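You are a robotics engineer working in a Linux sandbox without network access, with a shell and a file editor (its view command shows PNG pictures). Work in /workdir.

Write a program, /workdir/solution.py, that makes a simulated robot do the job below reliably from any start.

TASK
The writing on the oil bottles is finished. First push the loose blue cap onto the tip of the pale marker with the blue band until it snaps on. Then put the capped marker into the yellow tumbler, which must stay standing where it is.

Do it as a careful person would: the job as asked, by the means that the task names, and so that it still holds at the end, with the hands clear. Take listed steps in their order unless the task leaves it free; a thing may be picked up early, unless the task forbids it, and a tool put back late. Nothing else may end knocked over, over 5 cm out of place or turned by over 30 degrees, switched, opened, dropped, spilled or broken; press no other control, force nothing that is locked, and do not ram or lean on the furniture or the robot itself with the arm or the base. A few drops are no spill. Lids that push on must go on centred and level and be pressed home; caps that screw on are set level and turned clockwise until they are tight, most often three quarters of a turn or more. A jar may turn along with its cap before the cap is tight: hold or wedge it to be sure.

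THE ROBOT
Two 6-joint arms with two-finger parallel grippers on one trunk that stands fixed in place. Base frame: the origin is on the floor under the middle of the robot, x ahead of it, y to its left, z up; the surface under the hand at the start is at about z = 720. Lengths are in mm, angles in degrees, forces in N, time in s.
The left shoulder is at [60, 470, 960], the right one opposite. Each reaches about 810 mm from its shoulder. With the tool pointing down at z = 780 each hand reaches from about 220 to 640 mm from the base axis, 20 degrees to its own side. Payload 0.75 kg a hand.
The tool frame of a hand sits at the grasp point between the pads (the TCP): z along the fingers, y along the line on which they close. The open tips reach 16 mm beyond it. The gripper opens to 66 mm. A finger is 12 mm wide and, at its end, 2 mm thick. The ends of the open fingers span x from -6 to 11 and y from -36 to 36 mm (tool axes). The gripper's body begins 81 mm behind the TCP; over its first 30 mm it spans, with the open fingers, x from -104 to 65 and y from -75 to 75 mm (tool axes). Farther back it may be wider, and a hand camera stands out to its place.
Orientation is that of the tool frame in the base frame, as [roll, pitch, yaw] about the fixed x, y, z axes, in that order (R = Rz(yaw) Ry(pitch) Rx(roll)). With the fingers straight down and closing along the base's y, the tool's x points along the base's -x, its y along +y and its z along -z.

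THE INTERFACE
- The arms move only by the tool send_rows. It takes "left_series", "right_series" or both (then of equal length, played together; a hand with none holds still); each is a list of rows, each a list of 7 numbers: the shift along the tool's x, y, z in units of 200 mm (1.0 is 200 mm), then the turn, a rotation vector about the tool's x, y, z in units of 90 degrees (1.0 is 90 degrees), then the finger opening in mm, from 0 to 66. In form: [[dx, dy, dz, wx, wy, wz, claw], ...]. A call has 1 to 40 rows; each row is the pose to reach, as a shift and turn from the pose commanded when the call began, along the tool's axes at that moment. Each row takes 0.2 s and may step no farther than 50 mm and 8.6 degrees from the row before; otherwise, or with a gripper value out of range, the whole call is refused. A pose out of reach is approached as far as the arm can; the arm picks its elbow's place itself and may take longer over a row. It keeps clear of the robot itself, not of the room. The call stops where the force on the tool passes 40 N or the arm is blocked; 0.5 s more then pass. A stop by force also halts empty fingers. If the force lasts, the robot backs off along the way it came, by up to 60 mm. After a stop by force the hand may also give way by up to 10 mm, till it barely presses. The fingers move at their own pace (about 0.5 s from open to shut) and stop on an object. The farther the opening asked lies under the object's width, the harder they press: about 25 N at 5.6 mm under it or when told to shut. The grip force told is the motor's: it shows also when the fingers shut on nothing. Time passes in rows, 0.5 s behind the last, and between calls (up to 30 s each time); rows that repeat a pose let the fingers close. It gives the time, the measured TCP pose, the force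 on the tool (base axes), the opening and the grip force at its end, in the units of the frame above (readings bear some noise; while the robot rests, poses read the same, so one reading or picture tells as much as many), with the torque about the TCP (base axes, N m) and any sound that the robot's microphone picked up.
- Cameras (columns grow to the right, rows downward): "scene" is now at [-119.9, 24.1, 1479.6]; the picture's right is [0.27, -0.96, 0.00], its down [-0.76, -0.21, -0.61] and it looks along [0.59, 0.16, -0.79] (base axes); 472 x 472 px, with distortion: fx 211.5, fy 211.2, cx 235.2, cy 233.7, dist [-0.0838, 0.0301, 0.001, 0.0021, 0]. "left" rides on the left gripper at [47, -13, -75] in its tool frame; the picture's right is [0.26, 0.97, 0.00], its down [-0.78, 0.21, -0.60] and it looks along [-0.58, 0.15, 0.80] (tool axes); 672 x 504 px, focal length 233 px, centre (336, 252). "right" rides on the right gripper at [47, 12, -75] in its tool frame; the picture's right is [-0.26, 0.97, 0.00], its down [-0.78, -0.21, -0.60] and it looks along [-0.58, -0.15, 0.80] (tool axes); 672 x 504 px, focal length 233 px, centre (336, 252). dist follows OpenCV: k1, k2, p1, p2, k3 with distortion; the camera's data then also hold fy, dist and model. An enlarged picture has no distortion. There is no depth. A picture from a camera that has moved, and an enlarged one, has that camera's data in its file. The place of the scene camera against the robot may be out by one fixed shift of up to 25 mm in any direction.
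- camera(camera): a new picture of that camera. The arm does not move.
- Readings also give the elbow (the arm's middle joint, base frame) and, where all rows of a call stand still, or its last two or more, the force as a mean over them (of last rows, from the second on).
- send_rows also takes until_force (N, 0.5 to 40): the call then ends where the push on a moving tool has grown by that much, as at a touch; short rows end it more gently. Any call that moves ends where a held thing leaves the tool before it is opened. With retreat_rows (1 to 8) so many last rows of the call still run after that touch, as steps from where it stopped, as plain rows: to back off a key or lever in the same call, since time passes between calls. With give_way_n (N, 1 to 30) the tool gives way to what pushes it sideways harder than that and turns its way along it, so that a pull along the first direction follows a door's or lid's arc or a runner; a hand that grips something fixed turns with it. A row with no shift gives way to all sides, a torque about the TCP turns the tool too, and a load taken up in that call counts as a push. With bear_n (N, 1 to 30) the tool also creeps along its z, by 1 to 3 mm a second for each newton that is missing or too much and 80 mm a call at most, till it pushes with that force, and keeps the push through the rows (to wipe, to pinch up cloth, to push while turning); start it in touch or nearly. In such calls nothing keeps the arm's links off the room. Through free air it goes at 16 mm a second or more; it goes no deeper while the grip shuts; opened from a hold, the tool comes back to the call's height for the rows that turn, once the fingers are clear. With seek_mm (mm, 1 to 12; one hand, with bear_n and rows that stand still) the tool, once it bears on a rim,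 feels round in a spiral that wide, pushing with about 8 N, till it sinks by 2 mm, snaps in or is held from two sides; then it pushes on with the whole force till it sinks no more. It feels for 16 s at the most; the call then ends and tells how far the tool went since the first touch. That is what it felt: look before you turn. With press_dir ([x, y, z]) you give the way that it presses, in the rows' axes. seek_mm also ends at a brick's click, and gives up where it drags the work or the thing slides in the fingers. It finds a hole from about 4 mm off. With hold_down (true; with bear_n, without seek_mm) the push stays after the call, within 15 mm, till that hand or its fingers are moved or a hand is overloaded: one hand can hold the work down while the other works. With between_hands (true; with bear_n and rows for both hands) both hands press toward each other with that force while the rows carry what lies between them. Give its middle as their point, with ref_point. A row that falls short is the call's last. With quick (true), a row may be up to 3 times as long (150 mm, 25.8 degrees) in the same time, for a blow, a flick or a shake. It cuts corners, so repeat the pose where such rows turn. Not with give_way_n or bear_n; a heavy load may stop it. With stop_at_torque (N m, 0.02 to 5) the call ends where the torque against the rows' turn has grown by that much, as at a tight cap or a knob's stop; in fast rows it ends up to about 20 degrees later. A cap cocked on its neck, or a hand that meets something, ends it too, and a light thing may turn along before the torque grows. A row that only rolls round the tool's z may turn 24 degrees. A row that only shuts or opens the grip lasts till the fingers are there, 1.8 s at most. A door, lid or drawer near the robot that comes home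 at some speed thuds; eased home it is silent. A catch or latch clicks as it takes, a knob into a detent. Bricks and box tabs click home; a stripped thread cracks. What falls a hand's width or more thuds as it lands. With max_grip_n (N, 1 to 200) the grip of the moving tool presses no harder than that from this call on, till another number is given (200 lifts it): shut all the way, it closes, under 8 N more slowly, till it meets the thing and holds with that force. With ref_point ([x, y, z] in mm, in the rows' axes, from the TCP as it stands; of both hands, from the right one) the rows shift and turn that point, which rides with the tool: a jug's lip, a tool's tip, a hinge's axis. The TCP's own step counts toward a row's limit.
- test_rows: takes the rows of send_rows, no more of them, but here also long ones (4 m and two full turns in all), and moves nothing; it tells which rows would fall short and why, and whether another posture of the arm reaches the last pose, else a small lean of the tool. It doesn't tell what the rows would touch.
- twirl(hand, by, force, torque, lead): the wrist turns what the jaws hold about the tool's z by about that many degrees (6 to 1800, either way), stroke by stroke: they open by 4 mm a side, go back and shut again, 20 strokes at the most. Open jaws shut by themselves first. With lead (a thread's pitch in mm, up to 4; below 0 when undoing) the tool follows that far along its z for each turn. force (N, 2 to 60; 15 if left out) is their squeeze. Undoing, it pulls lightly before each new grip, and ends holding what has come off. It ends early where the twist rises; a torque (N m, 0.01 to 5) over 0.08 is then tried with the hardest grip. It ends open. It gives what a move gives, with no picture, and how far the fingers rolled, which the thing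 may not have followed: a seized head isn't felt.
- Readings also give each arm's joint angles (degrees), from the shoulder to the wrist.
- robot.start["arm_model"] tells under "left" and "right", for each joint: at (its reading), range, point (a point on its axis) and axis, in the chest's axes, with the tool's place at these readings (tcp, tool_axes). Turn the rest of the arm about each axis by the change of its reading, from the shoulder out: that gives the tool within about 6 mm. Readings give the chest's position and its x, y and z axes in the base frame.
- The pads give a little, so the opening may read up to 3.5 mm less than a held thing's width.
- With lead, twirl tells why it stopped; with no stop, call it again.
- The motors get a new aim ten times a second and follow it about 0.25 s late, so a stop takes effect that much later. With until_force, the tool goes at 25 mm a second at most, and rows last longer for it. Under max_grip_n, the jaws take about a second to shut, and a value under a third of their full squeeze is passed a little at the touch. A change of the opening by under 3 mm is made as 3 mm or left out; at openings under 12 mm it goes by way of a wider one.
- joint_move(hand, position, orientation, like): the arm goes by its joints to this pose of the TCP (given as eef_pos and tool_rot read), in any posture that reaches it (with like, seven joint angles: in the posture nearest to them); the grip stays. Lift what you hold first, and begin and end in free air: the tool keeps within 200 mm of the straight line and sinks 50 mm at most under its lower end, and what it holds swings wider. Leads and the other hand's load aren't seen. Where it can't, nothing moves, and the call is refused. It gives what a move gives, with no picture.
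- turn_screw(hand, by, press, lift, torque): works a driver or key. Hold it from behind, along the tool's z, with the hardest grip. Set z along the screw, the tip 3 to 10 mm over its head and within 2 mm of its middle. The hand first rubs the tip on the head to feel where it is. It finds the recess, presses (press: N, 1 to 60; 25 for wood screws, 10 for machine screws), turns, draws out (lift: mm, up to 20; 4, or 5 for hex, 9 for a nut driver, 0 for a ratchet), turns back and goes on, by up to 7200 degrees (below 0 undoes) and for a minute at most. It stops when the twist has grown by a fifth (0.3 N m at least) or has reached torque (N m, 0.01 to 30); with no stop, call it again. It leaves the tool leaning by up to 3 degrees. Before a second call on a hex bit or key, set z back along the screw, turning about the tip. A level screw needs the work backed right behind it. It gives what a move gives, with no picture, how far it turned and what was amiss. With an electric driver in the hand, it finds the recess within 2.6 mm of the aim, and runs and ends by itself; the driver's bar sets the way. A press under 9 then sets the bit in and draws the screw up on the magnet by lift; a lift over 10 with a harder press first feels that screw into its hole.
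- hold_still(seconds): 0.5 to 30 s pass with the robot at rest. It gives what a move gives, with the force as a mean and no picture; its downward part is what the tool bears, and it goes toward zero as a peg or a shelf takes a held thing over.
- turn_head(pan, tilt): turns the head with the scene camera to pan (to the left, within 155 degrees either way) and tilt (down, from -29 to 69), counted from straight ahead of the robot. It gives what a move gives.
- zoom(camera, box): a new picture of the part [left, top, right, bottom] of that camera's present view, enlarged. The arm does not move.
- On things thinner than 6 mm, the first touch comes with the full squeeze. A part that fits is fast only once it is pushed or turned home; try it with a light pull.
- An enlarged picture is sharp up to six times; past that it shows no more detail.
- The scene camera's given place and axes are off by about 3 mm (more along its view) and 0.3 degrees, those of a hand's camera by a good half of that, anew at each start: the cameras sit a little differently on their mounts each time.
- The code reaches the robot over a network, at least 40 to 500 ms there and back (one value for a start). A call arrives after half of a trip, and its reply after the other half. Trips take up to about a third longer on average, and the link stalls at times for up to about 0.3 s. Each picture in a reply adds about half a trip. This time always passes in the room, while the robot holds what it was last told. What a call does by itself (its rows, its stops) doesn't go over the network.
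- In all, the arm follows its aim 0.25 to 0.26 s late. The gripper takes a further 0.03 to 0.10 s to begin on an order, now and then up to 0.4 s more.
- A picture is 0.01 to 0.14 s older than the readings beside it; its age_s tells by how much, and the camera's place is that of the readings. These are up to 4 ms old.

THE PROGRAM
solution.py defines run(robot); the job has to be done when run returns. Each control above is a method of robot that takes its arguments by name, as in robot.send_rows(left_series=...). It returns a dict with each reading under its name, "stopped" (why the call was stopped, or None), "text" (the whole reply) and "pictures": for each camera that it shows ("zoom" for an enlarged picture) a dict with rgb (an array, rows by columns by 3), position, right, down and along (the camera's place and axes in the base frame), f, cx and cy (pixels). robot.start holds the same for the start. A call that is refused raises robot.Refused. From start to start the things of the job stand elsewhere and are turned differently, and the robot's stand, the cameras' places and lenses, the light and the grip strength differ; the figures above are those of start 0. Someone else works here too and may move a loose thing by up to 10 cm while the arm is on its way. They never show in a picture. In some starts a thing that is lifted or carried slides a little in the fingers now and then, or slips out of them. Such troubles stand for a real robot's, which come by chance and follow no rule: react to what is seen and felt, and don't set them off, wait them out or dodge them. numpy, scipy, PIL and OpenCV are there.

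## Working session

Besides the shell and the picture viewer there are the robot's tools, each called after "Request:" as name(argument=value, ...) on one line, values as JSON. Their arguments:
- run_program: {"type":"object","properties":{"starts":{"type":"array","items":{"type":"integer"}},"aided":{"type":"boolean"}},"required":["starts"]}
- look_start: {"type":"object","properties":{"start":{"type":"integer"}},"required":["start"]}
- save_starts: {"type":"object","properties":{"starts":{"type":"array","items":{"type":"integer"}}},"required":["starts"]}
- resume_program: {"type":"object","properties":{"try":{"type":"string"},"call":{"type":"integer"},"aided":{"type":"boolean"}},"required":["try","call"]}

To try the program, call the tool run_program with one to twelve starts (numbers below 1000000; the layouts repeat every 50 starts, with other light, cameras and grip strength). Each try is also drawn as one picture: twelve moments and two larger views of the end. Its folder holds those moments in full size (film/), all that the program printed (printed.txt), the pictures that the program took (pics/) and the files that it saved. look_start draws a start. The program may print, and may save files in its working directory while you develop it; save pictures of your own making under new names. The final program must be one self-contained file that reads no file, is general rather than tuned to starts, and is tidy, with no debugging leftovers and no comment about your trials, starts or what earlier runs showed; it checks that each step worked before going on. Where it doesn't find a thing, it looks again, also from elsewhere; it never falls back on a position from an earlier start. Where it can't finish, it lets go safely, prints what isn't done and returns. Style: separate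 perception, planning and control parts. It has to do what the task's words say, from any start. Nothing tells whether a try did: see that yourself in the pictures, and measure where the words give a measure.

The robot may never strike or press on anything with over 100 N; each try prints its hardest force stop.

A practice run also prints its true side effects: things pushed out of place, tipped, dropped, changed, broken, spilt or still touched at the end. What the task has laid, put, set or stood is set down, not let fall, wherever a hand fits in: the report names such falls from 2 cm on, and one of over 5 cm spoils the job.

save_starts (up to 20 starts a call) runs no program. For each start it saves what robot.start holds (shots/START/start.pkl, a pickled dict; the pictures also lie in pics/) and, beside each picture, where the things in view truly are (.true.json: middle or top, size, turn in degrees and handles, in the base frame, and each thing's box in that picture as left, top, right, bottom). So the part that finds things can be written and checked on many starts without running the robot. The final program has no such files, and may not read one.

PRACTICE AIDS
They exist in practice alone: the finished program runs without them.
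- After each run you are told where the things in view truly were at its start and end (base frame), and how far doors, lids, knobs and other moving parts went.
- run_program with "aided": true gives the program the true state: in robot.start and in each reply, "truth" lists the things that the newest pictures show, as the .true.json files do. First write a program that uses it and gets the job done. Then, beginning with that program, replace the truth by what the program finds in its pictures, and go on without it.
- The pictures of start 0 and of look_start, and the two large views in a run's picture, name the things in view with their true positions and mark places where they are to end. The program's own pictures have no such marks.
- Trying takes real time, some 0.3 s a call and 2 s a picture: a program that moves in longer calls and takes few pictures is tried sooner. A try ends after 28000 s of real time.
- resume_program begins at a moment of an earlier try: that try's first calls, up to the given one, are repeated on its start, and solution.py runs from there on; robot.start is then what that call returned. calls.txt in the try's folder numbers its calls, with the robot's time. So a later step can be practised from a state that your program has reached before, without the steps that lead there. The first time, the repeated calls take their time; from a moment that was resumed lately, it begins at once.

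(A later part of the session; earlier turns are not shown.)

```bash
cd /workdir && cat src/b_perception.py
```

```text
# ======================================================================================
# Perception
# ======================================================================================

class Unknown:
    """A pose to be fitted: a guess, and how far it may be out in its own axes."""

    def __init__(self, guess, shift=0.0, tilt=0.0):
        self.guess, self.step = guess, np.zeros(6)
        self.spread = np.r_[np.broadcast_to(shift, 3), np.broadcast_to(tilt, 3)].astype(float)
        self.unknowns = [self]

    @property
    def pose(self):
        return self.guess @ twist(self.step)


class Offsets:
    """What an arm's readings are out by, to be fitted: six joint angles and a shift against the scene camera."""

    def __init__(self, mean, covariance):
        self.mean, self.root = mean, np.linalg.cholesky(covariance)
        self.step, self.spread, self.doubt = np.zeros(9), np.ones(9), np.eye(9)

    @property
    def values(self):
        return self.mean + self.root @ self.step

    @property
    def covariance(self):
        return self.root @ self.doubt @ self.root.T


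class ToolPose:
    """The true pose of a tool at some joint readings, while the arm's offsets are being fitted."""

    def __init__(self, arm, q, offsets):
        self.arm, self.q, self.offsets, self.unknowns = arm, q, offsets, [offsets]

    @property
    def pose(self):
        return self.arm.true_pose(self.q, self.offsets.values)


class Chain:
    """A product of fixed poses and of poses that are being fitted."""

    def __init__(self, *links):
        self.links = links

    @property
    def pose(self):
        result = np.eye(4)
        for link in self.links:
            result = result @ (link if isinstance(link, np.ndarray) else link.pose)
        return result

    @property
    def unknowns(self):
        return [u for link in self.links for u in getattr(link, "unknowns", [])]


def resting(shape, place, shift, swing):
    """A thing that may slide and swing on the table."""
    spot = pose(position=on_axis(place, shape.middle))
    swing = 0 if is_upright(place) else swing
    return Chain(Unknown(spot, (shift, shift, 0.3), (0.3, 0.3, swing)), inverse(spot) @ place,
                 Unknown(np.eye(4), 0, (0, 0, 10 * shape.has_clip)))


def gripped(shape, grip, shift, tilt):
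    """A thing that may slide and swivel between the pads, in the tool frame."""
    pads = pose(position=8 * Z)
    return Chain(Unknown(pads, (shift, min(shift, 1.5), shift), (min(tilt, 3), tilt, min(tilt, 3))),
                 inverse(pads) @ grip, Unknown(np.eye(4), 0, (0, 0, 10 * shape.has_clip)))


def camera_pose(picture):
    axes = np.column_stack([picture["right"], picture["down"], picture["along"]])
    return pose(Rotation.from_matrix(axes).as_matrix(), picture["position"])


def white_of(rgb):
    """The colour of the white table: that of the bright, nearly grey pixels."""
    pixels = rgb.reshape(-1, 3).astype(float)
    grey = pixels[np.ptp(pixels, axis=1) < 0.25 * pixels.max(axis=1)]
    light = grey.sum(axis=1)
    return np.median(grey[light >= np.percentile(light, 92)], axis=0)


def sample(image, pixels, order=1):
    return ndimage.map_coordinates(image, [pixels[..., 1] - 0.5, pixels[..., 0] - 0.5],
                                   order=order, mode="nearest")


class View:
    """A picture without distortion, its camera, and maps of how strongly it shows each colour."""

    def __init__(self, picture, white, camera):
        self.camera, self.pose = camera, camera.pose
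        self.f, self.centre = picture["f"], np.array([picture["cx"], picture["cy"]], float)
        self.rgb = picture["rgb"]
        self.size = np.array(self.rgb.shape[1::-1])
        smooth = cv2.GaussianBlur(self.rgb.astype(np.float32), (0, 0), 0.7) / white.astype(np.float32)
        shade = float(np.clip(np.percentile(smooth.min(axis=2), 90), 0.6, 1.0))
        r, g, b = cv2.split(smooth / shade)
        self.light, self.tint = (r + g + b) / 3, np.ptp([r, g, b], axis=0)
        self.strength = {"blue": np.maximum(b - np.maximum(r, g), 0),
                         "green": np.maximum(g - np.maximum(r, b), 0) * 2,
                         "yellow": np.maximum(np.minimum(r, g) - b, 0)}
        self.mask = {colour: s > 0.04 + 0.14 * self.light for colour, s in self.strength.items()}
        self.strength["dark"] = np.maximum(0.7 - self.light, 0)
        self.mask["dark"] = (self.light < 0.42) & ~self.mask["blue"]

    def project(self, points, eye=None):
        local = apply(inverse(self.pose if eye is None else eye), points)
        return self.centre + self.f * local[..., :2] / np.maximum(local[..., 2:], 1.0)

    def at_height(self, pixel, z):
        ray = self.pose[:3, :3] @ np.r_[(np.asarray(pixel) - self.centre) / self.f, 1]
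        return self.pose[:3, 3] + ray * (z - self.pose[2, 3]) / min(ray[2], -1e-3)

    def scale(self, point):
        """Pixels per mm at a point."""
        return self.f / max((point - self.pose[:3, 3]) @ self.pose[:3, 2], 20.0)

    def inside(self, pixels, margin=0):
        return np.all((pixels >= margin) & (pixels <= self.size - margin), axis=-1)

    def blobs(self, colour, height):
        """Where the patches of a colour lie at a height, and their areas in square mm; largest first."""
        _, _, stats, centres = cv2.connectedComponentsWithStats(self.mask[colour].astype(np.uint8))
        spots = [self.at_height(centre + 0.5, height) for centre in centres[1:]]
        areas = [n / self.scale(spot) ** 2 for n, spot in zip(stats[1:, cv2.CC_STAT_AREA], spots)]
        return sorted(zip(spots, areas), key=lambda blob: -blob[1])


CIRCLE = np.array([heading(a) for a in np.arange(0, 360, 7.5)])


def paint(view, things):
    """Draw the parts of (shape, pose) things from far to near.

    Gives the picture of part numbers and, for each part, its thing's number, its colour and the
    corners of its outline in the thing's frame and in the picture.
    """
    order = []
    for number, (shape, place) in enumerate(things):
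        eye = apply(inverse(place), view.pose[:3, 3])
        for part in shape.parts:
            beside = max(part.rings[0][0] - eye[2], eye[2] - part.rings[-1][0])
            order.append((np.linalg.norm(eye - shape.middle * Z), beside, number, part))
    canvas, drawn = np.full(view.size[::-1], -1, np.int32), []
    for _, _, number, part in sorted(order, key=lambda entry: entry[:2], reverse=True):
        local = np.vstack([r * CIRCLE + [part.offset, 0, s] for s, r in part.rings])
        pixels = view.project(apply(things[number][1], local))
        if np.abs(pixels).max() < 2e4:
            hull = cv2.convexHull(pixels.astype(np.float32), returnPoints=False).ravel()
            cv2.fillConvexPoly(canvas, np.round((pixels[hull] - 0.5) * 16).astype(np.int32),
                               len(drawn), shift=4)
            drawn.append((number, part.colour, local[hull], pixels[hull]))
    return canvas, drawn


def best_shift(view, shape, place, reach):
    """The shift in pixels, of up to `reach` mm, that best lays a thing's colours on the picture's.

    Also gives how well they then match, up to 1.
    """
    canvas, drawn = paint(view, [(shape, place)])
    colours = np.array([colour for _, colour, _, _ in drawn] + ["none"])
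    rows, columns = np.nonzero(canvas >= 0)
    if len(rows) < 12:
        return np.zeros(2), 0.0
    scale = view.scale(on_axis(place, shape.middle))
    rim, far = int(max(2, 2 * scale)), int(np.clip(reach * scale, 2, 250))
    top, left = max(rows.min() - rim, 0), max(columns.min() - rim, 0)
    patch = canvas[top:rows.max() + rim + 1, left:columns.max() + rim + 1]
    score, total = np.zeros((2 * far + 1,) * 2), 1e-6
    for colour in sorted(set(colours) - {"pale", "green", "none"}):
        body = (colours == colour)[patch].astype(np.float32)
        if body.sum() < 3:
            continue
        around = cv2.dilate(body, np.ones((2 * rim + 1,) * 2)) - body
        seen = np.pad(view.mask[colour], far)[top:top + len(patch) + 2 * far,
                                              left:left + patch.shape[1] + 2 * far]
        weight = 0.5 if colour == "dark" else 1.0
        score += weight * cv2.matchTemplate(seen.astype(np.float32),
                                            body / body.sum() - around / max(around.sum(), 1), cv2.TM_CCORR)
        total += weight
    distance = np.hypot(*(np.indices(score.shape) - far)) / far
    row, column = np.unravel_index(np.argmax(score * (1 - 0.1 * distance ** 2)), score.shape)
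    return np.array([column, row], float) - far, float(score[row, column] / total)


@dataclass
class Edge:
    """Points on the visible outline of a coloured part, and how far outward the picture shows them."""
    thing: int
    colour: str
    local: np.ndarray
    pixels: np.ndarray
    normals: np.ndarray
    scale: float
    offsets: np.ndarray = None
    found: np.ndarray = None
    hidden: np.ndarray = None


def outline(view, things):
    canvas, drawn = paint(view, things)
    colours = np.array([colour for _, colour, _, _ in drawn] + ["none"])
    edges = []
    for index, (number, colour, local, corners) in enumerate(drawn):
        if colour == "pale":
            continue
        place = things[number][1]
        scale = view.scale(apply(place, local.mean(axis=0)))
        closed, closed_local = np.vstack([corners, corners[:1]]), np.vstack([local, local[:1]])
        run = np.r_[0, np.cumsum(np.linalg.norm(np.diff(closed, axis=0), axis=1))]
        at = np.arange(0, run[-1], max(2.0, 0.7 * scale, run[-1] / 200))
        side = np.minimum(np.searchsorted(run, at, side="right") - 1, len(corners) - 1)
        points = np.column_stack([np.interp(at, run, column) for column in closed_local.T])
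        pixels = view.project(apply(place, points))
        forward = closed[side + 1] - closed[side]
        normals = forward[:, ::-1] * [1, -1] / np.maximum(np.linalg.norm(forward, axis=1), 1e-6)[:, None]
        inner, outer = (sample(canvas, pixels + k * normals, order=0) for k in (-1.2, 1.8))
        keep = view.inside(pixels, 3) & (inner == index) & (outer < index) & (colours[outer] != colour)
        if keep.any():
            edges.append(Edge(number, colour, points[keep], pixels[keep], normals[keep], scale))
    return edges


def match_edge(view, edge, reach):
    """Look up to `reach` mm across the outline for the step from the part's colour to another.

    A step to something dark inside the outline is no evidence, since a finger may cover the part there.
    """
    width = max(1.5, 0.35 * edge.scale)
    limit = max(reach * edge.scale, 2.5)
    offsets = np.linspace(-limit, limit, 2 * int(min(2 * limit, 60)) + 1)
    points = edge.pixels[:, None] + offsets[None, :, None] * edge.normals[:, None]
    across = width * edge.normals[:, None]
    inner, outer = (sample(view.strength[edge.colour], points + k * across) for k in (-1, 1))
    step = np.where(view.inside(points, 2) & (outer < 0.6 * inner), inner - outer, 0)
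    best = np.argmax(step * (1 - 0.5 * (offsets / limit) ** 2), axis=1)
    height = step[np.arange(len(best)), best]
    near = np.abs(offsets[None] - offsets[best][:, None]) <= 1.5 * width
    weights = np.maximum(step - 0.6 * height[:, None], 0) * near + 1e-9
    edge.offsets = (weights * offsets).sum(axis=1) / weights.sum(axis=1)
    beyond = edge.pixels + (edge.offsets + 1.5 * width)[:, None] * edge.normals
    uncovered = (sample(view.light, beyond) > 0.36) | (edge.offsets > -0.5 - 0.2 * edge.scale)
    edge.found = (height > (0.04 if edge.colour == "blue" else 0.07)) & uncovered
    edge.hidden = ~edge.found & (sample(view.light, edge.pixels + 1.5 * across[:, 0]) < 0.42)


def rough_match(view, number, shape, place, reach):
    """The place of a whole thing in a picture, as an Edge of one point taken in two directions."""
    shift, score = best_shift(view, shape, place, reach)
    middle = on_axis(place, shape.middle)
    normals = np.tile(np.eye(2), (10, 1))
    return Edge(number, "none", np.tile(shape.middle * Z, (20, 1)), np.tile(view.project(middle), (20, 1)),
                normals, 5 * view.scale(middle), normals @ shift, np.full(20, score > 0.3))


@dataclass
class Quality:
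    """For each view and thing: the outline points that agree with the picture, and those that don't."""
    agree: np.ndarray
    differ: np.ndarray

    def share(self, thing, view=slice(None)):
        agree = self.agree[view, thing].sum()
        return agree / max(agree + self.differ[view, thing].sum(), 1)

    def good(self, thing, view=slice(None)):
        return self.agree[view, thing].sum() >= 20 and self.share(thing, view) > 0.45

    def bad(self, thing, view=slice(None)):
        """Whether the thing is plainly not there, rather than hidden."""
        return self.differ[view, thing].sum() >= 30 and self.share(thing, view) < 0.3


class Fit:
    """Adjusts all unknown poses till the outlines of (shape, Chain) things lie on the edges in some views."""

    def __init__(self, views, things):
        self.views, self.things = views, things
        chains = [view.camera for view in views] + [chain for _, chain in things]
        self.unknowns = list({id(u): u for chain in chains for u in chain.unknowns}.values())
        self.free = [(u, k) for u in self.unknowns for k in np.nonzero(u.spread)[0]]
        self.doubt = np.eye(len(self.free))

    @property
    def state(self):
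        """The free numbers, each in units of its spread, and their covariance."""
        return np.array([u.step[k] / u.spread[k] for u, k in self.free]), self.doubt

    def set_state(self, numbers, doubt):
        self.doubt = doubt
        for (u, k), number in zip(self.free, numbers):
            u.step[k] = number * u.spread[k]
        for u in self.unknowns:
            own = [column for column, (owner, _) in enumerate(self.free) if owner is u]
            u.doubt = doubt[np.ix_(own, own)]
        self.placed()

    def placed(self):
        for view in self.views:
            view.pose = view.camera.pose
        return [(shape, chain.pose) for shape, chain in self.things]

    def match_wholes(self, reach):
        now = self.placed()
        return [[rough_match(view, number, *thing, reach) for number, thing in enumerate(now)] for view in self.views]

    def match_edges(self, reach):
        now = self.placed()
        found = [outline(view, now) for view in self.views]
        for view, edges in zip(self.views, found):
            for edge in edges:
                match_edge(view, edge, reach)
        return found

    def misses(self, found):
        now, out = self.placed(), [np.zeros(0)]
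        for view, edges in zip(self.views, found):
            for e in edges:
                moved = view.project(apply(now[e.thing][1], e.local)) - e.pixels
                out.append((((moved * e.normals).sum(axis=1) - e.offsets) / (0.5 + 0.1 * e.scale))[e.found])
        return np.concatenate(out)

    def adjust(self, found, softness):
        """One step of least squares, in which misses well beyond `softness` count for little."""
        now = self.misses(found)
        slopes = np.zeros((len(now), len(self.free)))
        for column, (u, k) in enumerate(self.free):
            u.step[k] += 0.01
            slopes[:, column] = (self.misses(found) - now) / 0.01 * u.spread[k]
            u.step[k] -= 0.01
        before, change = self.state[0], np.zeros(len(self.free))
        for soft in softness * np.array([4, 2, 1.2, 1.2, 1.2]):
            weighted = slopes.T * 0.1 / (1 + ((now + slopes @ change) / soft) ** 2) ** 2
            doubt = np.linalg.inv(weighted @ slopes + np.eye(len(self.free)))
            change = -doubt @ (weighted @ now + before)
        self.set_state(before + change, doubt)

    def settle(self, searches, reaches):
        for reach in searches:
            self.adjust(self.match_wholes(reach), reach / 3)
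        for reach in reaches:
            self.adjust(self.match_edges(reach), reach)
        quality = Quality(*np.zeros((2, len(self.views), len(self.things))))
        for row, edges in enumerate(self.match_edges(1.5)):
            for e in edges:
                close = e.found & (np.abs(e.offsets) < 0.8 + 0.3 * e.scale)
                quality.agree[row, e.thing] += close.sum()
                quality.differ[row, e.thing] += np.sum(~close & ~e.hidden)
        return quality


def fit(views, things, search=0, reaches=(5, 4, 3, 2, 1.2, 0.8)):
    """Fit things to views, and tell how well they agree.

    With `search`, each thing is first looked for as a whole, that many mm around; but if that doesn't
    end well and a fit from the guess itself ends better, the latter counts.
    """
    problem = Fit(views, things)
    guess = problem.state
    quality = problem.settle((search, search / 2) if search else (), reaches)
    if search and min(quality.share(number) for number in range(len(things))) < 0.8:
        searched = problem.state
        problem.set_state(*guess)
        nearby = problem.settle((), reaches)
        if nearby.agree.sum() > 1.05 * quality.agree.sum():
            return nearby
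        problem.set_state(*searched)
    return quality


def turned_to_clip(views, shape, place):
    """The pose, spun about its axis so that the cap's clip covers the most blue and the least else."""
    if not shape.has_clip:
        return place

    def cover(candidate):
        total = 0.0
        for view in views:
            canvas, drawn = paint(view, [(shape, candidate)])
            blue = np.array([colour == "blue" for _, colour, _, _ in drawn] + [False])[canvas]
            seen = view.mask["blue"][blue]
            total += (seen.sum() - np.sum(~seen & ~view.mask["dark"][blue])) / view.scale(place[:3, 3]) ** 2
        return total

    return max((place @ spun(a) for a in sorted(range(-180, 180, 15), key=abs)), key=cover)


END_FOR_END = along(CAP_LENGTH) @ pose(turn(X, 180))


def cap_is_reversed(views, place):
    """Whether the pictures show the cap's ends the other way round: its mouth is a dark hole, its top is blue."""
    votes = 0.0
    for view in views:
        eye = apply(inverse(place), view.pose[:3, 3])
        mouth = eye[2] > CAP.middle
        face = CAP_LENGTH * mouth * Z
        facing = unit(eye - face)[2] * (1 if mouth else -1)
        inner, rim = (sample(view.strength["blue"], view.project(apply(place, face + r * CIRCLE))) for r in (3, 7.7))
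        if facing > 0.35 and np.percentile(rim, 15) > 0.05:
            hole = np.median(inner) < 0.55 * np.median(rim)
            print('   ends', bool(mouth), 'facing %.2f ratio %.2f' % (facing, np.median(inner) / np.median(rim)))
            votes += facing if hole != mouth else -facing
    return votes > 0


def centred(grip):
    """A thing's pose in the tool frame, after the closing pads have brought its axis into their middle."""
    return pose(aligned(grip, grip[:3, 2] * [1, 0, 1])[:3, :3], grip[:3, 3] * [1, 0, 1])


def find_grip(view, shape, tool, before):
    """How a thing lies in the fingers, where it may have slid and swivelled since `before`.

    Gives the share of its outline that is seen there, 0 if it isn't found, and its pose in the tool frame.
    """
    pads = pose(position=8 * Z)
    changes = sorted(itertools.product((0, -12, 12, -25, 25, -40, 40, -60, 60), (0, -7, 7, -15, 15)),
                     key=lambda change: abs(change[0]) / 2 + abs(change[1]))
    guesses = [pads @ pose(turn(Y, swivel)) @ inverse(pads) @ before @ along(slide) for swivel, slide in changes]

    def likely():
        yield guesses[0]
        yield from sorted(guesses[1:], key=lambda guess: -best_shift(view, shape, tool @ guess, 4)[1])[:4]

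    most, best = 0.0, before
    for guess in likely():
        chain = gripped(shape, guess, 4, 8)
        quality = fit([view], [(shape, Chain(tool, chain))], search=8)
        if quality.good(0) and quality.share(0) > most:
            most, best = quality.share(0), chain.pose
        if most > 0.62:
            break
    return most, best


def resting_guesses(shape, view, pixel):
    """The poses in which a thing may rest on the table with one of its patches of colour at a pixel."""
    if shape is TUMBLER:
        return [standing(shape, view.at_height(pixel, TABLE_Z + 0.55 * TUMBLER_HEIGHT))]
    patches = {CAP: [CAP.middle], MARKER: [BLUE_BAND]}.get(shape, [BLUE_BAND, SEATED + CAP.middle])
    spot = view.at_height(pixel, TABLE_Z + shape.radius)
    return ([standing(shape, view.at_height(pixel, TABLE_Z + shape.end - s)) for s in patches]
            + [lying(shape, spot - (s - shape.middle) * heading(a), a)
               for s in patches for a in range(0, 360, 15 if shape is CAP else 4)])


class Camera:
    """One of the robot's cameras, for enlarged pictures."""

    def __init__(self, robot, name):
        self.robot, self.name = robot, name
        self.whole = robot.start["pictures"][name]
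        self.white = white_of(self.whole["rgb"])
        self.size = np.array(self.whole["rgb"].shape[1::-1], float)

    def pixels(self, eye, spheres, margin):
        """The corners of squares round some spheres, with `margin` mm to spare, in the whole picture."""
        p, local = self.whole, apply(inverse(eye), spheres[:, :3])
        depth, half = np.maximum(local[:, 2:], 30.0), spheres[:, 3:] + margin
        flat = np.clip(np.vstack([(local[:, :2] + k * half) / depth for k in (-1, 1)]), -1.5, 1.5)
        lens = np.array([[p["f"], 0, p["cx"]], [0, p.get("fy", p["f"]), p["cy"]], [0, 0, 1]], float)
        return cv2.projectPoints(np.c_[flat, np.ones(len(flat))], np.zeros(3), np.zeros(3), lens,
                                 np.asarray(p.get("dist", np.zeros(5)), float))[0][:, 0]

    def takes_in(self, eye, spheres):
        pixels = self.pixels(eye, spheres, 0)
        return np.all((0 < pixels) & (pixels < self.size), axis=1).mean() > 0.6

    def picture(self, eye, spheres, margin):
        """A picture of the part of the view that holds some spheres."""
        pixels = np.clip(self.pixels(eye, spheres, margin), 0, self.size)
        low, high = pixels.min(axis=0), pixels.max(axis=0)
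        half = self.size / 2 * np.clip(np.max((high - low) / self.size), 1 / 6, 0.96)
        middle = np.clip((low + high) / 2, half, self.size - half)
        box = [int(v) for v in np.r_[middle - half, middle + half]]
        return self.robot.zoom(camera=self.name, box=box)["pictures"]["zoom"]


WORK_AREA = np.array([[130.0, -450.0], [680.0, 440.0]])
OVER_WORK_AREA = np.array([(x, y, TABLE_Z + z, 0) for x, y in itertools.product(*WORK_AREA.T) for z in (0, 150)])
PATCH = {TUMBLER: ("yellow", 80, 2000, 20000),      # colour, height, least and greatest area
         CAP: ("blue", 14, 100, 1400), MARKER: ("blue", 12, 20, 330),
         LOOSELY_CAPPED: ("blue", 12, 20, 1600), CAPPED: ("blue", 12, 20, 1600)}


def search_table(look, wide, shapes):
    """Find one of some shapes with the same main patch on the table: (shape, pose) or None."""
    colour, height, least, most = PATCH[shapes[0]]
    spots = [spot for spot, area in wide.blobs(colour, TABLE_Z + height)
             if least < area < most and np.all((WORK_AREA[0] < spot[:2]) & (spot[:2] < WORK_AREA[1]))]
    for spot in spots[:4]:
        view = look(np.array([np.r_[spot, 0]]), shapes[0].end - shapes[0].start)
        near = min(view.blobs(colour, TABLE_Z + height) or [(spot, 0)],
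                   key=lambda blob: np.linalg.norm(blob[0] - spot) + 50 * (blob[1] < least))[0]
        results = []
        for shape in shapes:
            guesses = resting_guesses(shape, view, view.project(near))
            guesses.sort(key=lambda guess: -best_shift(view, shape, guess, 5)[1])
            for guess in guesses[:3]:
                chain = resting(shape, guess, 10, 8)
                fit([view], [(shape, chain)], search=12, reaches=(4, 3, 2))
                chain = resting(shape, turned_to_clip([view], shape, chain.pose), 5, 5)
                quality = fit([view], [(shape, chain)], reaches=(2, 1.2, 0.8))
                match = best_shift(view, shape, chain.pose, 1)[1]
                if quality.share(0) > 0.45 and match > 0.45:
                    results.append((quality.share(0) + match, shape, chain.pose))
        if results:
            _, shape, place = max(results, key=lambda result: result[0])
            return shape, place @ END_FOR_END if shape is CAP and cap_is_reversed([view], place) else place
    return None


def blue_in_tumbler(view, tumbler):
    """The area, in square mm, of blue that is seen through the tumbler's mouth."""
    middle = on_axis(tumbler, TUMBLER_HEIGHT)
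    mouth = np.zeros(view.size[::-1], np.uint8)
    cv2.fillConvexPoly(mouth, view.project(middle + TUMBLER_RIM * CIRCLE).astype(np.int32), 1)
    return np.sum(view.mask["blue"] & (mouth > 0)) / view.scale(middle) ** 2


class Table:
    """What rests where on the table, as the scene camera sees it."""

    def __init__(self, robot):
        self.camera = Camera(robot, "scene")
        self.height = Unknown(np.eye(4))        # by how much the camera is higher than it is said to be
        self.eye = camera_pose(self.camera.whole)
        self.places = {}

    def look(self, spheres, margin):
        picture = self.camera.picture(self.height.pose @ self.eye, spheres, margin)
        return View(picture, self.camera.white, Chain(self.height, camera_pose(picture)))

    def search(self, kinds, looker):
        """Look over the table for kinds of things, each a tuple of shapes, with the scene's or a hand's camera."""
        wide = kinds and looker.look(OVER_WORK_AREA, 10)
        found = [search_table(looker.look, wide, shapes) for shapes in kinds]
        self.places.update(filter(None, found))
        return all(found)

    def confirm(self, shape):
        """Look at a thing again, where it was and else all over; tells whether it is seen.

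        It is struck off if it is plainly gone rather than hidden.
        """
        place = self.places[shape]
        chain = resting(shape, place, 10, 5)
        quality = fit([self.look(thing_spheres(shape, place), 20)], [(shape, chain)], search=10)
        if quality.good(0):
            self.places[shape] = chain.pose
            return True
        if quality.bad(0):
            del self.places[shape]
        return self.search([(shape,)], self)

    def gauge(self):
        """Find the camera's height from the things' sizes."""
        views = [self.look(thing_spheres(shape, place), 25) for shape, place in self.places.items()]
        things = [(shape, resting(shape, place, 20, 3)) for shape, place in self.places.items()]
        self.height.spread[2] = 15
        quality = fit(views, things, reaches=(3, 3, 2, 2, 1.2, 1.2, 0.8))
        self.height.spread[2] = 0
        if all(quality.good(n) for n in range(len(things))):
            self.places = {shape: chain.pose for shape, chain in things}
        else:
            self.height.step[2] = 0

    def bare_spots(self):
        """Points on and about the line from the marker to the cap where the table is seen to be bare."""
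        view = self.look(OVER_WORK_AREA, 10)
        line = np.linspace(*(on_axis(self.places[shape], shape.middle)[:2] for shape in (MARKER, CAP)), 5)
        spots = [spot + [x, 0] for spot in line for x in (-45, 45, 90, 135)]
        disc = np.vstack([radius * CIRCLE for radius in (15, 30, 45)])
        pixels = view.project(np.c_[spots, np.full(len(spots), TABLE_Z)][:, None] + disc)
        bare = (sample(view.light, pixels) > 0.5) & (sample(view.tint, pixels) < 0.15)
        return list(line) + [spot for spot, share in zip(spots, bare.mean(axis=1)) if share > 0.75]
```

```bash
cd /workdir && cat src/c_planning.py
```

```text
# ======================================================================================
# Planning
# ======================================================================================

def hand_spheres(opening):
    """Spheres (x, y, z, radius) in the tool frame that cover a hand; the first six are its fingertips."""
    finger = ((1.5, 1.5, 11, 5), (2, 3.5, 0, 8), (2, 6, -14, 11), (3, 9, -33, 17), (6, 12, -57, 25))
    return np.array([(x, side * (opening / 2 + y), z, r) for x, y, z, r in finger for side in (-1, 1)]
                    + [(x, y, -89, 21) for x in (-9, 9) for y in (-60, -30, 0, 30, 60)]
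                    + [(46, y, -81, 17) for y in (-12, 12)]
                    + [(-45, 0, -112, 26), (-85, 0, -114, 32), (0, 0, -125, 35), (0, 0, -165, 35)], float)


FINGERTIPS = 6


def placed(t, spheres):
    return np.c_[apply(t, spheres[:, :3]), spheres[:, 3]]


def gap(a, b):
    """The least distance between two sets of spheres."""
    if not len(a) or not len(b):
        return np.inf
    return float(np.min(np.linalg.norm(a[:, None, :3] - b[None, :, :3], axis=2) - a[:, None, 3] - b[None, :, 3]))


def sight_gap(eye, point, spheres):
    """How far the line of sight to a point passes from the spheres."""
    line = point - eye
    share = np.clip((spheres[:, :3] - eye) @ line / (line @ line), 0, 1)
    return float(np.min(np.linalg.norm(eye + share[:, None] * line - spheres[:, :3], axis=1) - spheres[:, 3]))


NO_SPHERES = np.zeros((0, 4))
PLATE_FRONT, PLATE_TOP = 190.0, 840.0       # the plate that the arms stand on
CLUTTER_FRONT, CLUTTER_TOP = 700.0, 960.0   # the far side of the table, where the bottles are


class Room:
    """What a hand has to keep clear of: the furniture, the tumbler and any further spheres."""

    def __init__(self, tumbler, others=NO_SPHERES):
        self.tumbler, self.others = tumbler, others

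    def tumbler_gap(self, spheres):
        """The distance from the tumbler's wall, on either side of it."""
        local = spheres[:, :3] - self.tumbler[:3, 3]
        points = np.c_[np.hypot(local[:, 0], local[:, 1]) - TUMBLER_FOOT, local[:, 2]]
        wall = np.array([TUMBLER_RIM - TUMBLER_FOOT, TUMBLER_HEIGHT])
        share = np.clip(points @ wall / (wall @ wall), 0, 1)
        return float(np.min(np.linalg.norm(points - share[:, None] * wall, axis=1) - spheres[:, 3]))

    def side_gap(self, spheres):
        """The distance from everything but the table's top."""
        x, _, z, r = spheres.T
        plate = np.maximum(x - PLATE_FRONT, z - PLATE_TOP) - r
        clutter = np.maximum(CLUTTER_FRONT - x, z - CLUTTER_TOP) - r
        return min(plate.min(), clutter.min(), self.tumbler_gap(spheres), gap(spheres, self.others))

    def gap(self, spheres):
        return min(self.side_gap(spheres), float(np.min(spheres[:, 2] - spheres[:, 3])) - TABLE_Z)


def shortfall(value, wanted):
    """A cost that is 0 from the wanted value on and 1 at zero."""
    return max(0.0, 1 - value / wanted) ** 2


def posture_cost(arm, q):
    """High near joint limits, and for a stretched arm, whose friction reads as a large force."""
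    slack = arm.slack(q)
    return np.inf if slack < 2 else 3 * shortfall(slack, 20) + 5 * shortfall(q[2] - 30, 35)


PAD = np.array([1.5, 0.0, 16.0])    # the middle of the fingertips' ends, in the tool frame
GRASP_OPENING, CLOSE_OPENING = 40.0, 30.0
TAKEN_STANDING = (CAP, CAPPED)      # these are taken from above for use, so they are stood up first if they lie
OVER_RIM = TUMBLER_HEIGHT + 18      # a lift that takes the marker's lower end well over the tumbler's rim


@dataclass
class Grasp:
    """A tool pose in the frame of a thing, and what speaks against it."""
    tool: np.ndarray
    cost: float


def grasp_at(point, approach, camera_side, depth):
    """The tool pose with the fingertips `depth` beyond a point between them."""
    tool = pose_along(point, approach, camera_side)
    return tool @ pose(position=depth * Z - PAD)


def lying_grasps(place, spots, leans, sides=(-1, 1)):
    """Grasps across a lying thing, with the camera toward its start (side -1) or its end (side 1).

    spots, leans: {place on the axis, or lean toward its start: cost}.
    """
    axis = unit(place[:3, 2] * [1, 1, 0])
    for (s, spot_cost), (lean, lean_cost), roll, side in itertools.product(
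            spots.items(), leans.items(), (0, -8, 8), sides):
        approach = turn(axis, roll) @ turn(np.cross(Z, axis), lean) @ -Z
        point = on_axis(place, s)
        lowest = 4.5 * abs(np.sin(np.radians(lean))) + CLOSE_OPENING / 2 * abs(np.sin(np.radians(roll)))
        depth = (point[2] - TABLE_Z - 1.0 - lowest) / -approach[2]
        yield Grasp(inverse(place) @ grasp_at(point, approach, side * axis, depth),
                    spot_cost + lean_cost + 0.15 * abs(roll))


def top_grasps(shape, place, leans):
    """Grasps of a standing thing's upper end, with the pads beside the cap's clip."""
    point = on_axis(place, shape.middle) + ((shape.end - shape.start) / 2 - (3 if shape is CAP else 9)) * Z
    for direction, (lean, lean_cost) in itertools.product(range(0, 360, 10), leans.items()):
        side = heading(direction)
        closing = np.cross(Z, side)
        yield Grasp(inverse(place) @ grasp_at(point, turn(closing, lean) @ -Z, side, 15 - abs(lean) / 8),
                    lean_cost + 3 * (closing @ place[:3, 0]) ** 2)


def grasps_to_stand(place):
    """Grasps of the marker that leave room for the other hand, and keep this one off the table, once it stands."""
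    if is_upright(place):
        return [Grasp(spun(roll) @ grasp.tool, grasp.cost)
                for grasp in grasps_to_stand(lying(MARKER, np.zeros(2), 0)) for roll in range(0, 360, 15)]
    choices = ((64, {-8: 0, -3: 0.5, -14: 0.6}), (54, {-7: 0.2, 0: 0.4, -14: 0.9}), (44, {-2: 0.6}))
    return [grasp for spot, leans in choices for grasp in lying_grasps(place, {spot: 0}, leans, sides=[1])]


def grasps_to_use(shape, place):
    """The grasps with which a thing can play its next part."""
    if shape is CAPPED and is_upright(place):
        return top_grasps(shape, place, {20: 0, 30: 0.3, 10: 0.2, -25: 1})
    if shape is not CAP:
        return grasps_to_stand(place)
    if not is_upright(place):
        return lying_grasps(place, {13: 0}, {43: 0, 33: 0.5})
    if place[2, 2] > 0:
        return []
    return top_grasps(shape, place, {a: (a / 25) ** 2 for a in (0, -15, 15, -30, 30)})


def grasps_to_move(shape, place):
    """The grasps that only serve to take a thing to a better place."""
    if is_upright(place) and shape not in TAKEN_STANDING:
        return grasps_to_stand(place)
    if is_upright(place):
        leans = (-45, 45) if place[2, 2] > 0 else (0, -20, 20, -40, 40)
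        return top_grasps(shape, place, {a: abs(a) / 45 for a in leans})
    spots = [CAP.middle] if shape is CAP else range(40, 121, 20)
    return lying_grasps(place, {s: abs(s - shape.middle) / 60 for s in spots},
                        {a: abs(a) / 45 for a in (-42, -20, 0, 20, 42)})


def backed_off(tool):
    """Where a hand is just before it takes a thing at a tool pose, or just after."""
    return shifted(tool @ along(-24), 8 * Z)


def table_cost(hand, room, tool, limit=np.inf):
    """What speaks against a hand going down to the table at a tool pose."""
    cost = 0.0
    for stage in (tool, backed_off(tool)):
        q = hand.posture_for(stage)
        cost += posture_cost(hand.arm, q) / 2
        if cost >= limit:
            return np.inf
        spheres = hand.spheres(q, GRASP_OPENING, load=False)
        clear = min(room.side_gap(spheres), room.gap(spheres[FINGERTIPS:]) + 10)
        cost += 6 * shortfall(clear, 35) if clear > 9 else np.inf
    return cost


def alike(grip, other):
    return angle_between(grip[:3, 2], other[:3, 2]) < 4 and np.linalg.norm(grip[:3, 3] - other[:3, 3]) < 7


def choose_grasp(hand, room, shape, place, grasps):
    """The best of some grasps for a hand, with its whole cost, or (None, inf); those tried before cost more."""
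    best, least = None, np.inf
    for grasp in sorted(grasps(shape, place), key=lambda g: g.cost):
        cost = grasp.cost + 0.7 * sum(s is shape and alike(grip, inverse(grasp.tool)) for s, grip in hand.tried)
        cost += table_cost(hand, room, place @ grasp.tool, least - cost)
        if cost < least:
            best, least = grasp, cost
    return best, least


def air_cost(hand, room, tool, least_gap, wanted_gap):
    """What speaks against a hand being at a tool pose in the air."""
    q = hand.posture_for(tool)
    cost = posture_cost(hand.arm, q)
    if np.isinf(cost):
        return cost
    clear = room.gap(hand.spheres(q))
    return cost + 4 * shortfall(clear, wanted_gap) if clear > least_gap else np.inf


def cheapest(options, lack):
    """The choice of the cheapest (cost, choice) option."""
    cost, choice = min(options, key=lambda option: option[0], default=(np.inf, None))
    if np.isinf(cost):
        raise NoWay(lack)
    return choice


def plan_lookout(hand, room, tool):
    """A tool pose well above a grasp, from which the hand's camera sees the place."""
    options = []
    for upright, distance in itertools.product((1, 0.5, 0), (170, 130, 210)):
        lookout = aligned(tool, (1 - upright) * tool[:3, 2] - upright * Z) @ along(-distance)
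        options.append((air_cost(hand, room, lookout, 25, 60) + 0.3 * (1 - upright) + abs(distance - 170) / 200,
                        lookout))
    return cheapest(options, f"the {hand.side} hand has no place to look from")


def plan_wait(hand, room, spots):
    """Where a hand waits out of the way: at its own side if empty, else low over the table."""
    if not hand.held:
        spot = hand.arm.shoulder * [1, 0.8, 1] + [250, 0, 50]
        return pose_along(spot, -Z, hand.arm.shoulder - spot)
    middle, outward = on_axis(hand.load, hand.held.middle), np.sign(hand.arm.shoulder[1]) * Y
    shifts = [np.r_[spot, TABLE_Z + height] + aside * outward - middle
              for spot, aside, height in itertools.product(spots, (0, 90, 180), (55, 130, 220))]
    return cheapest([(air_cost(hand, room, shifted(hand.pose, shift), 15, 60) + np.linalg.norm(shift * [1, 1, 3]) / 400,
                      shifted(hand.pose, shift)) for shift in shifts], f"the {hand.side} hand can't make way")


def plan_overlook(hand, spot):
    """A tool pose high over the table, from which a hand's camera looks down on a spot."""
    outward = np.r_[spot[:2] - hand.arm.shoulder[:2], 0]
    reach = np.clip(np.linalg.norm(outward) - 20, 250, 500)
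    return pose_along(np.r_[hand.arm.shoulder[:2], TABLE_Z + 250] + reach * unit(outward), -Z, -outward)


def clearing_lift(hand, room):
    """How far a hand has to go straight up to be out of the tumbler and clear of everything."""
    def clearance(lift):
        spheres = hand.spheres(hand.q) + [0, 0, lift, 0]
        local = spheres[:, :3] - room.tumbler[:3, 3]
        inside = (np.hypot(local[:, 0], local[:, 1]) < TUMBLER_RIM) & (local[:, 2] < OVER_RIM)
        return -np.inf if inside.any() else min(room.gap(spheres), 35)

    return max(range(0, 181, 20), key=clearance)


def rest_options(hand, room, spots, pitch):
    """Ways for a hand to put down what it holds, with one end of it raised by `pitch`: (cost, the thing's pose)."""
    shape, approach = hand.held, hand.grip[2, :3]       # the tool's z in the thing's frame
    upward = spun(180 - np.degrees(np.arctan2(approach[1], approach[0])))
    low_end = along(shape.start if pitch > 0 else shape.end)
    raised = low_end @ pose(turn(Y, pitch)) @ inverse(low_end)
    places = [lying(shape, spot, a) @ raised @ upward for spot in spots for a in range(0, 360, 30)]
    if shape in TAKEN_STANDING:
        places += [standing(shape, spot) @ spun(a) for spot in spots for a in range(0, 360, 20)]
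    for place in places:
        tool = place @ inverse(hand.grip)
        clear = room.side_gap(thing_spheres(shape, place))
        cost = table_cost(hand, room, tool) + 3 * shortfall(clear, 60) if clear > 20 else np.inf
        if np.isfinite(cost):
            way = step_between(hand.pose, tool)
            cost += 10 * (shape in TAKEN_STANDING and not is_upright(place))
            yield cost + np.linalg.norm(way[:3]) / 400 + np.linalg.norm(way[3:]) / 200, place


def plan_rest(hand, taker, room, spots):
    """Where a hand puts down what it holds, so that `taker` gets a good grasp of it: the thing's pose."""
    best, least = None, np.inf
    for pitch in (0, 20, -20, 40, -40):
        for cost, place in sorted(rest_options(hand, room, spots, pitch), key=lambda option: option[0]):
            if cost < least:
                cost += min(choose_grasp(taker, room, hand.held, place, grasps_to_use)[1], 30)
                if cost < least:
                    best, least = place, cost
        if best is not None:
            return best
    raise NoWay(f"there is no place to put the {hand.held.name} down")


def just_over_table(tool):
    """A tool pose for letting go, raised so that neither the thing nor the fingertips are pressed on the table."""
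    tips = placed(tool, hand_spheres(CLOSE_OPENING)[:2])
    return shifted(tool, max(1.0, TABLE_Z + 0.5 - np.min(tips[:, 2] - tips[:, 3])) * Z)


def on_rear_end(point, tilt, way, roll):
    """The pose of the marker with its rear end at a point, tilted from upright toward a heading."""
    return pose_along(point, -leaning(tilt, way), heading(roll)) @ along(-MARKER_LENGTH)


def plan_stow(hand, room):
    """How the capped marker is to stand in the tumbler, cap up: its pose."""
    options = []
    leans = [(0, 0)] + list(itertools.product((8, 14), range(0, 360, 30)))
    for (tilt, way), roll in itertools.product(leans, range(0, 360, 15)):
        rear = (TUMBLER_FLOOR + 6 + 0.15 * tilt) * Z - 0.75 * tilt * heading(way)
        place = on_rear_end(room.tumbler[:3, 3] + rear, tilt, way, roll)
        tool = place @ inverse(hand.grip)
        low, high = hand.posture_for(tool), hand.posture_for(shifted(tool, OVER_RIM * Z))
        cost = (posture_cost(hand.arm, low) + posture_cost(hand.arm, high)) / 2 + 0.2 * (tilt == 0)
        if np.isfinite(cost):
            clear = room.gap(hand.spheres(low, CLOSE_OPENING, load=False))
            if clear > 5:
                options.append((cost + 4 * shortfall(clear, 20) + np.abs(high - hand.q)[3:].sum() / 600, place))
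    return cheapest(options, "the hand can't stand the marker in the tumbler")


def plan_route(hand, room, goal):
    """Postures by which a hand gets to a tool pose by its joints, as clear of the room as can be."""
    end = hand.posture_for(goal)
    if hand.arm.slack(end) < 0:
        raise Trouble(f"the {hand.side} hand can't reach its goal")
    ends = [(hand.spheres(q), room.gap(hand.spheres(q))) for q in (hand.q, end)]

    def lack(q):
        """By how much a posture is too near to something; the ends of the way may be nearer than its middle."""
        spheres = hand.spheres(q)
        wanted = min([35] + [clear + 0.2 * np.abs(spheres - there).max() - 2 for there, clear in ends])
        return max(1 - room.gap(spheres) / wanted, 0) if wanted > 1 else 0

    options = []
    ways = ((0, 0), (50, 0), (100, 0), (60, 60), (150, 0), (120, 100), (200, 60))   # up, and back
    for first, last in sorted(itertools.product(ways, ways), key=lambda pair: sum(map(sum, pair))):
        vias = [hand.posture_for(shifted(tool, up * Z + back * unit((hand.arm.shoulder - tool[:3, 3]) * [1, 1, 0])))
                for tool, (up, back) in ((hand.pose, first), (goal, last)) if up]
        if all(hand.arm.slack(q) > 0 for q in vias):
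            route = [hand.q] + vias + [end]
            worst = max(lack(q) for a, b in zip(route, route[1:])
                        for q in np.linspace(a, b, int(np.abs(b - a).max() / 3) + 2))
            options.append((worst if worst < 0.6 else np.inf, route[1:]))
            if worst == 0:
                break
    return cheapest(options, f"there is no clear way for the {hand.side} hand")


def cap_on_axis(marker, cap, depth):
    """The cap's pose, in line with the marker, with its mouth `depth` past the nib's point."""
    return pose(aligned(cap, marker[:3, 2])[:3, :3], on_axis(marker, depth - CAP_LENGTH))


UNDER_FINGERTIPS = pose(position=PAD)       # the pose in the tool frame of a cap that is being pressed
STANDOFF = 60.0                             # how far over its seat a cap is brought first


def hiding_cost(eye, marker, spheres):
    """What speaks against a hand hiding the standing marker's ends from the scene camera."""
    return sum(weight * shortfall(max(sight_gap(eye, on_axis(marker, s), spheres), 0), 22)
               for s, weight in ((-10, 1), (15, 2), (BLUE_BAND, 0.7)))


def over_options(hand, grip, room, eye, marker):
    """Ways for a hand to seat a cap on the standing marker: (cost, tool pose)."""
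    for roll in range(0, 360, 20):
        tool = marker @ spun(roll) @ along(SEATED) @ inverse(grip)
        low, high = (hand.posture_for(shifted(tool, -s * marker[:3, 2])) for s in (0, STANDOFF))
        cost = (posture_cost(hand.arm, low) + posture_cost(hand.arm, high)) / 2
        if np.isfinite(cost):
            spheres = hand.spheres(low, CLOSE_OPENING, load=False)
            clear = room.gap(spheres)
            if clear > 10:
                yield (cost + 3 * shortfall(clear, 30) + shortfall(low[2] - 40, 50) + hiding_cost(eye, marker, spheres)
                       + np.abs(low - hand.q)[3:].sum() / 300), tool


def plan_over(hand, grip, room, eye, marker):
    return cheapest(over_options(hand, grip, room, eye, marker), f"the {hand.side} hand can't get over the marker")


def plan_stand(hand, presser, room, eye, spots):
    """Where and how the marker is to stand on its rear end, so that the other hand can cap it: its pose."""
    options = []
    for spot, (tilt, way), roll in itertools.product(spots, ((0, 0), (8, -90), (8, -45)), range(0, 360, 15)):
        marker = on_rear_end(np.r_[spot, TABLE_Z], tilt, way, roll)
        q = hand.posture_for(marker @ inverse(hand.grip))
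        cost = posture_cost(hand.arm, q) + tilt / 25
        if np.isfinite(cost):
            spheres = hand.spheres(q, load=False)
            aside = room.side_gap(np.vstack([spheres, thing_spheres(MARKER, marker)]))
            clear = min(room.gap(spheres), aside - 10)
            if clear > 10:
                options.append((cost + 3 * shortfall(clear, 35) + hiding_cost(eye, marker, spheres), (marker, spheres)))
    grips = [UNDER_FINGERTIPS] + ([presser.grip] if presser.held else [])
    best, least = None, np.inf
    for cost, (marker, spheres) in sorted(options, key=lambda option: option[0])[:80]:
        if cost < least:
            around = Room(room.tumbler, np.vstack([room.others, spheres]))
            cost += np.mean([min((c for c, _ in over_options(presser, grip, around, eye, marker)), default=np.inf)
                             for grip in grips])
            if cost < least:
                best, least = marker, cost
    return cheapest([(least, best)], "there is no place to stand the marker")
```

```bash
cd /workdir && cat src/d_control.py
```

```text
# ======================================================================================
# Control
# ======================================================================================

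ROW_UNITS = np.array([200.0] * 3 + [90.0] * 3)
STIFFNESS = np.array([3.5] * 3 + [1.05] * 3)        # of the joints, in N m per degree
OFFSET_SPREAD = np.array([1.0, 0.7, 1.0, 3.0, 2.0, 3.5, 10.0, 10.0, 4.0])
OFFSET_DRIFT = np.array([0.3, 0.25, 0.3, 1.5, 1.2, 1.5, 2.5, 2.5, 1.5])     # from one posture to quite another


class Hand:
    """One arm with its gripper and camera. It is sent to true poses, and makes up for its joints' friction."""

    def __init__(self, robot, side):
        self.robot, self.side = robot, side
        self.arm = Kinematics(robot.start["arm_model"][side], np.array(robot.start["chest position"], float))
        self.camera, self.mount = Camera(robot, side), None
        self.offsets, self.covariance = np.zeros(9), np.diag(OFFSET_SPREAD ** 2)
        self.extra_lag = np.zeros((2, 6))
        self.held, self.grip = None, None       # the shape in the fingers and its pose in the tool frame
        self.ready = False                      # whether that grip suits what comes next
        self.tried = []                         # the shapes and grips that it has gone for so far
        self.opening, self.heard = 66.0, ""
        self.note(robot.start)
        self.fitted_at, self.command = self.q, self.q
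        self.command_known = False
        self.start_mount = inverse(self.arm.frames(self.q)[2]) @ camera_pose(self.camera.whole)

    # ---- where it is

    def note(self, reply):
        self.reply, self.width = reply, reply[self.side + "_gripper_width"]
        self.heard += reply.get("heard") or ""
        rotation = Rotation.from_euler("xyz", reply[self.side + "_tool_rot"], degrees=True).as_matrix()
        self.note_pose(pose(rotation, reply[self.side + "_eef_pos"]))

    def note_pose(self, reading):
        q = self.arm.solve(reading)
        self.q = self.q if q is None else q

    @property
    def pose(self):
        return self.arm.true_pose(self.q, self.offsets)

    @property
    def load(self):
        """The pose of the held thing."""
        return self.pose @ self.grip

    @property
    def eye(self):
        return self.pose @ (self.start_mount if self.mount is None else self.mount)

    @property
    def has_something(self):
        return self.opening == 0 and 9 < self.width < 38

    def posture_for(self, tool):
        q = self.arm.solve(shifted(tool, -self.offsets[6:]))
        return None if q is None else q - self.offsets[:6]

    def spheres(self, q, opening=None, load=True):
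        """Spheres that cover the hand, the forearm and what is held, in a posture."""
        elbow, wrist, tool = self.arm.frames(q + self.offsets[:6])
        parts = [placed(tool, hand_spheres(self.width if opening is None else opening)),
                 np.c_[np.linspace(wrist, elbow, 7), np.full(7, 40.0)]]
        if load and self.held:
            parts.append(thing_spheres(self.held, tool @ self.grip))
        return np.vstack(parts) + np.r_[self.offsets[6:], 0]

    # ---- its camera

    def look(self, spheres, margin, offsets=None):
        """A View from the hand's camera; with offsets, one by which these can be fitted."""
        picture = self.camera.picture(self.eye, spheres, margin)
        if self.mount is None:
            self.mount = inverse(self.arm.frames(self.q)[2]) @ camera_pose(picture)
        self.note_pose(camera_pose(picture) @ inverse(self.mount))
        tool = ToolPose(self.arm, self.q, offsets) if offsets else self.pose
        return View(picture, self.camera.white, Chain(tool, self.mount))

    def doubt(self):
        """Offsets to be fitted anew; they drift the more, the farther the arm has moved since the last fit."""
        drift = OFFSET_DRIFT * min(0.3 + np.abs(self.q - self.fitted_at).max() / 100, 1.2)
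        return Offsets(self.offsets, self.covariance + np.diag(drift ** 2))

    def believe(self, offsets):
        self.offsets, self.covariance, self.fitted_at = offsets.values, offsets.covariance, self.q

    # ---- moving

    def take_command(self):
        """Make the pose that the arm is told to hold a known one, as all rows count from it."""
        if not self.command_known:
            self.command, self.command_known = self.q, True
            self.note(self.robot.joint_move(hand=self.side, position=list(self.reply[self.side + "_eef_pos"]),
                                            orientation=list(self.reply[self.side + "_tool_rot"]),
                                            like=list(self.reply[self.side + "_joint angles"])))

    def lag(self, q):
        """By how much each joint stays over its command after it moved down the scale, and up it."""
        out = np.hypot(*(self.arm.frames(q)[1] - self.arm.shoulder)[:2])
        return self.extra_lag + [[0.13, 0.9 + 0.0039 * out, 0.8, 0.3, 0.3, 0.2],
                                 [-0.13, 0.2, -0.25, -0.3, -0.3, -0.2]]

    def at_ease(self, q):
        """The command that leaves the joints' friction unloaded at a posture, so that they don't creep."""
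        return q - self.lag(q).mean(axis=0)

    def row_to(self, command):
        step = step_between(self.arm.frames(self.command)[2], self.arm.frames(command)[2])
        return [float(v) for v in np.r_[step / ROW_UNITS, self.opening]]

    def play(self, commands):
        """Send joint commands as rows of tool poses, within the limits of rows and calls."""
        dense, last = [], self.command
        for command in commands:
            span = step_between(self.arm.frames(last)[2], self.arm.frames(command)[2])
            count = int(max(np.linalg.norm(span[:3]) / 40, np.linalg.norm(span[3:]) / 7.5)) + 1
            dense += list(np.linspace(last, command, count + 1)[1:])
            last = command
        while dense:
            rows = list(itertools.takewhile(lambda row: np.linalg.norm(row[3:6]) < 1.6, map(self.row_to, dense[:40])))
            reply = self.robot.send_rows(**{self.side + "_series": rows})
            self.note(reply)
            if reply["stopped"]:
                self.command, self.command_known = self.q, False
                raise Trouble(f"the {self.side} hand was stopped: {reply['stopped']}")
            self.command, dense = dense[len(rows) - 1], dense[len(rows):]

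    def follow(self, postures, pace=25.0, touching=False):
        """Go through postures at `pace` mm a row, with each joint's command ahead by its dead band."""
        commands, q, over = [], self.q, self.q - self.command
        ways = np.full(6, -1)
        for goal in postures:
            moving = np.abs(goal - q) > 0.04
            ways[moving] = (goal > q)[moving]
            span = step_between(self.arm.frames(q)[2], self.arm.frames(goal)[2])
            count = int(max(np.linalg.norm(span[:3]) / pace, np.abs(goal - q).max() / (0.25 * pace))) + 1
            for between in np.linspace(q, goal, count + 1)[1:]:
                over = np.where(moving, self.lag(between)[ways, range(6)], over)
                commands.append(between - over)
            q = goal
        self.play(commands + [commands[-1], commands[-1], self.at_ease(q)])
        if not touching:
            missed = np.where(ways >= 0, self.q - q, 0)
            self.extra_lag[ways, range(6)] = np.clip(self.extra_lag[ways, range(6)] + 0.7 * missed, -0.8, 0.8)

    def glide(self, goal, pace=12.0, tolerance=None, touching=False):
        """Go straight to a tool pose; with a tolerance, correct till the fingertips are that near."""
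        start = self.pose
        span = step_between(start, goal)
        count = int(max(np.linalg.norm(span[:3]) / 25, np.linalg.norm(span[3:]) / 8)) + 1
        postures = [self.posture_for(start @ twist(span * k / count)) for k in range(1, count + 1)]
        if any(self.arm.slack(q) < -6 for q in postures):
            raise Trouble(f"the {self.side} hand can't go straight to its goal")
        self.follow(postures, pace, touching)
        for _ in range(3 if tolerance else 0):
            if np.linalg.norm(apply(self.pose, PAD) - apply(goal, PAD)) < tolerance:
                break
            self.follow(postures[-1:], pace)

    def rise(self, height):
        """Go up by `height`, and toward the shoulder as far as the reach demands."""
        inward = unit((self.arm.shoulder - self.pose[:3, 3]) * [1, 1, 0])
        goals = [shifted(self.pose, height * (Z + share * inward)) for share in (0, 0.2, 0.5)]
        goal = next((goal for goal in goals if self.arm.slack(self.posture_for(goal)) > -6), None)
        if height > 0 and goal is not None:
            self.glide(goal, touching=True)

    def set_fingers(self, opening):
        self.opening = opening
        self.play([self.at_ease(self.q)] * 4)

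    def let_go(self, opening):
        self.held, self.ready = None, False
        self.set_fingers(opening)

    def hold_still(self):
        self.note(self.robot.hold_still(seconds=0.5))

    def press(self, done):
        """Bear straight ahead with the fingertips, harder and harder, till done() or till they sink.

        Each joint's command leads by what its share of the force will bend it, so the push stays in line.
        """
        start, rest = self.pose, self.at_ease(self.q)
        levers = np.array([apply(self.arm.true_pose(self.q + 0.01 * e, self.offsets), PAD) - apply(start, PAD)
                           for e in np.eye(6)])
        strain = levers / np.radians(0.01) / 1000 @ start[:3, 2] / STIFFNESS
        for force in range(6, 46, 3):
            self.play([rest + (force - 1.5) * strain, rest + force * strain])
            print('   F', force, step_between(start, self.pose), self.reply[self.side + '_force'], self.reply['left_force'])
            if done() or np.linalg.norm(apply(self.pose, PAD) - apply(start, PAD)) > 8:
                break
        self.play(np.linspace(self.command, rest, 4)[1:])
```

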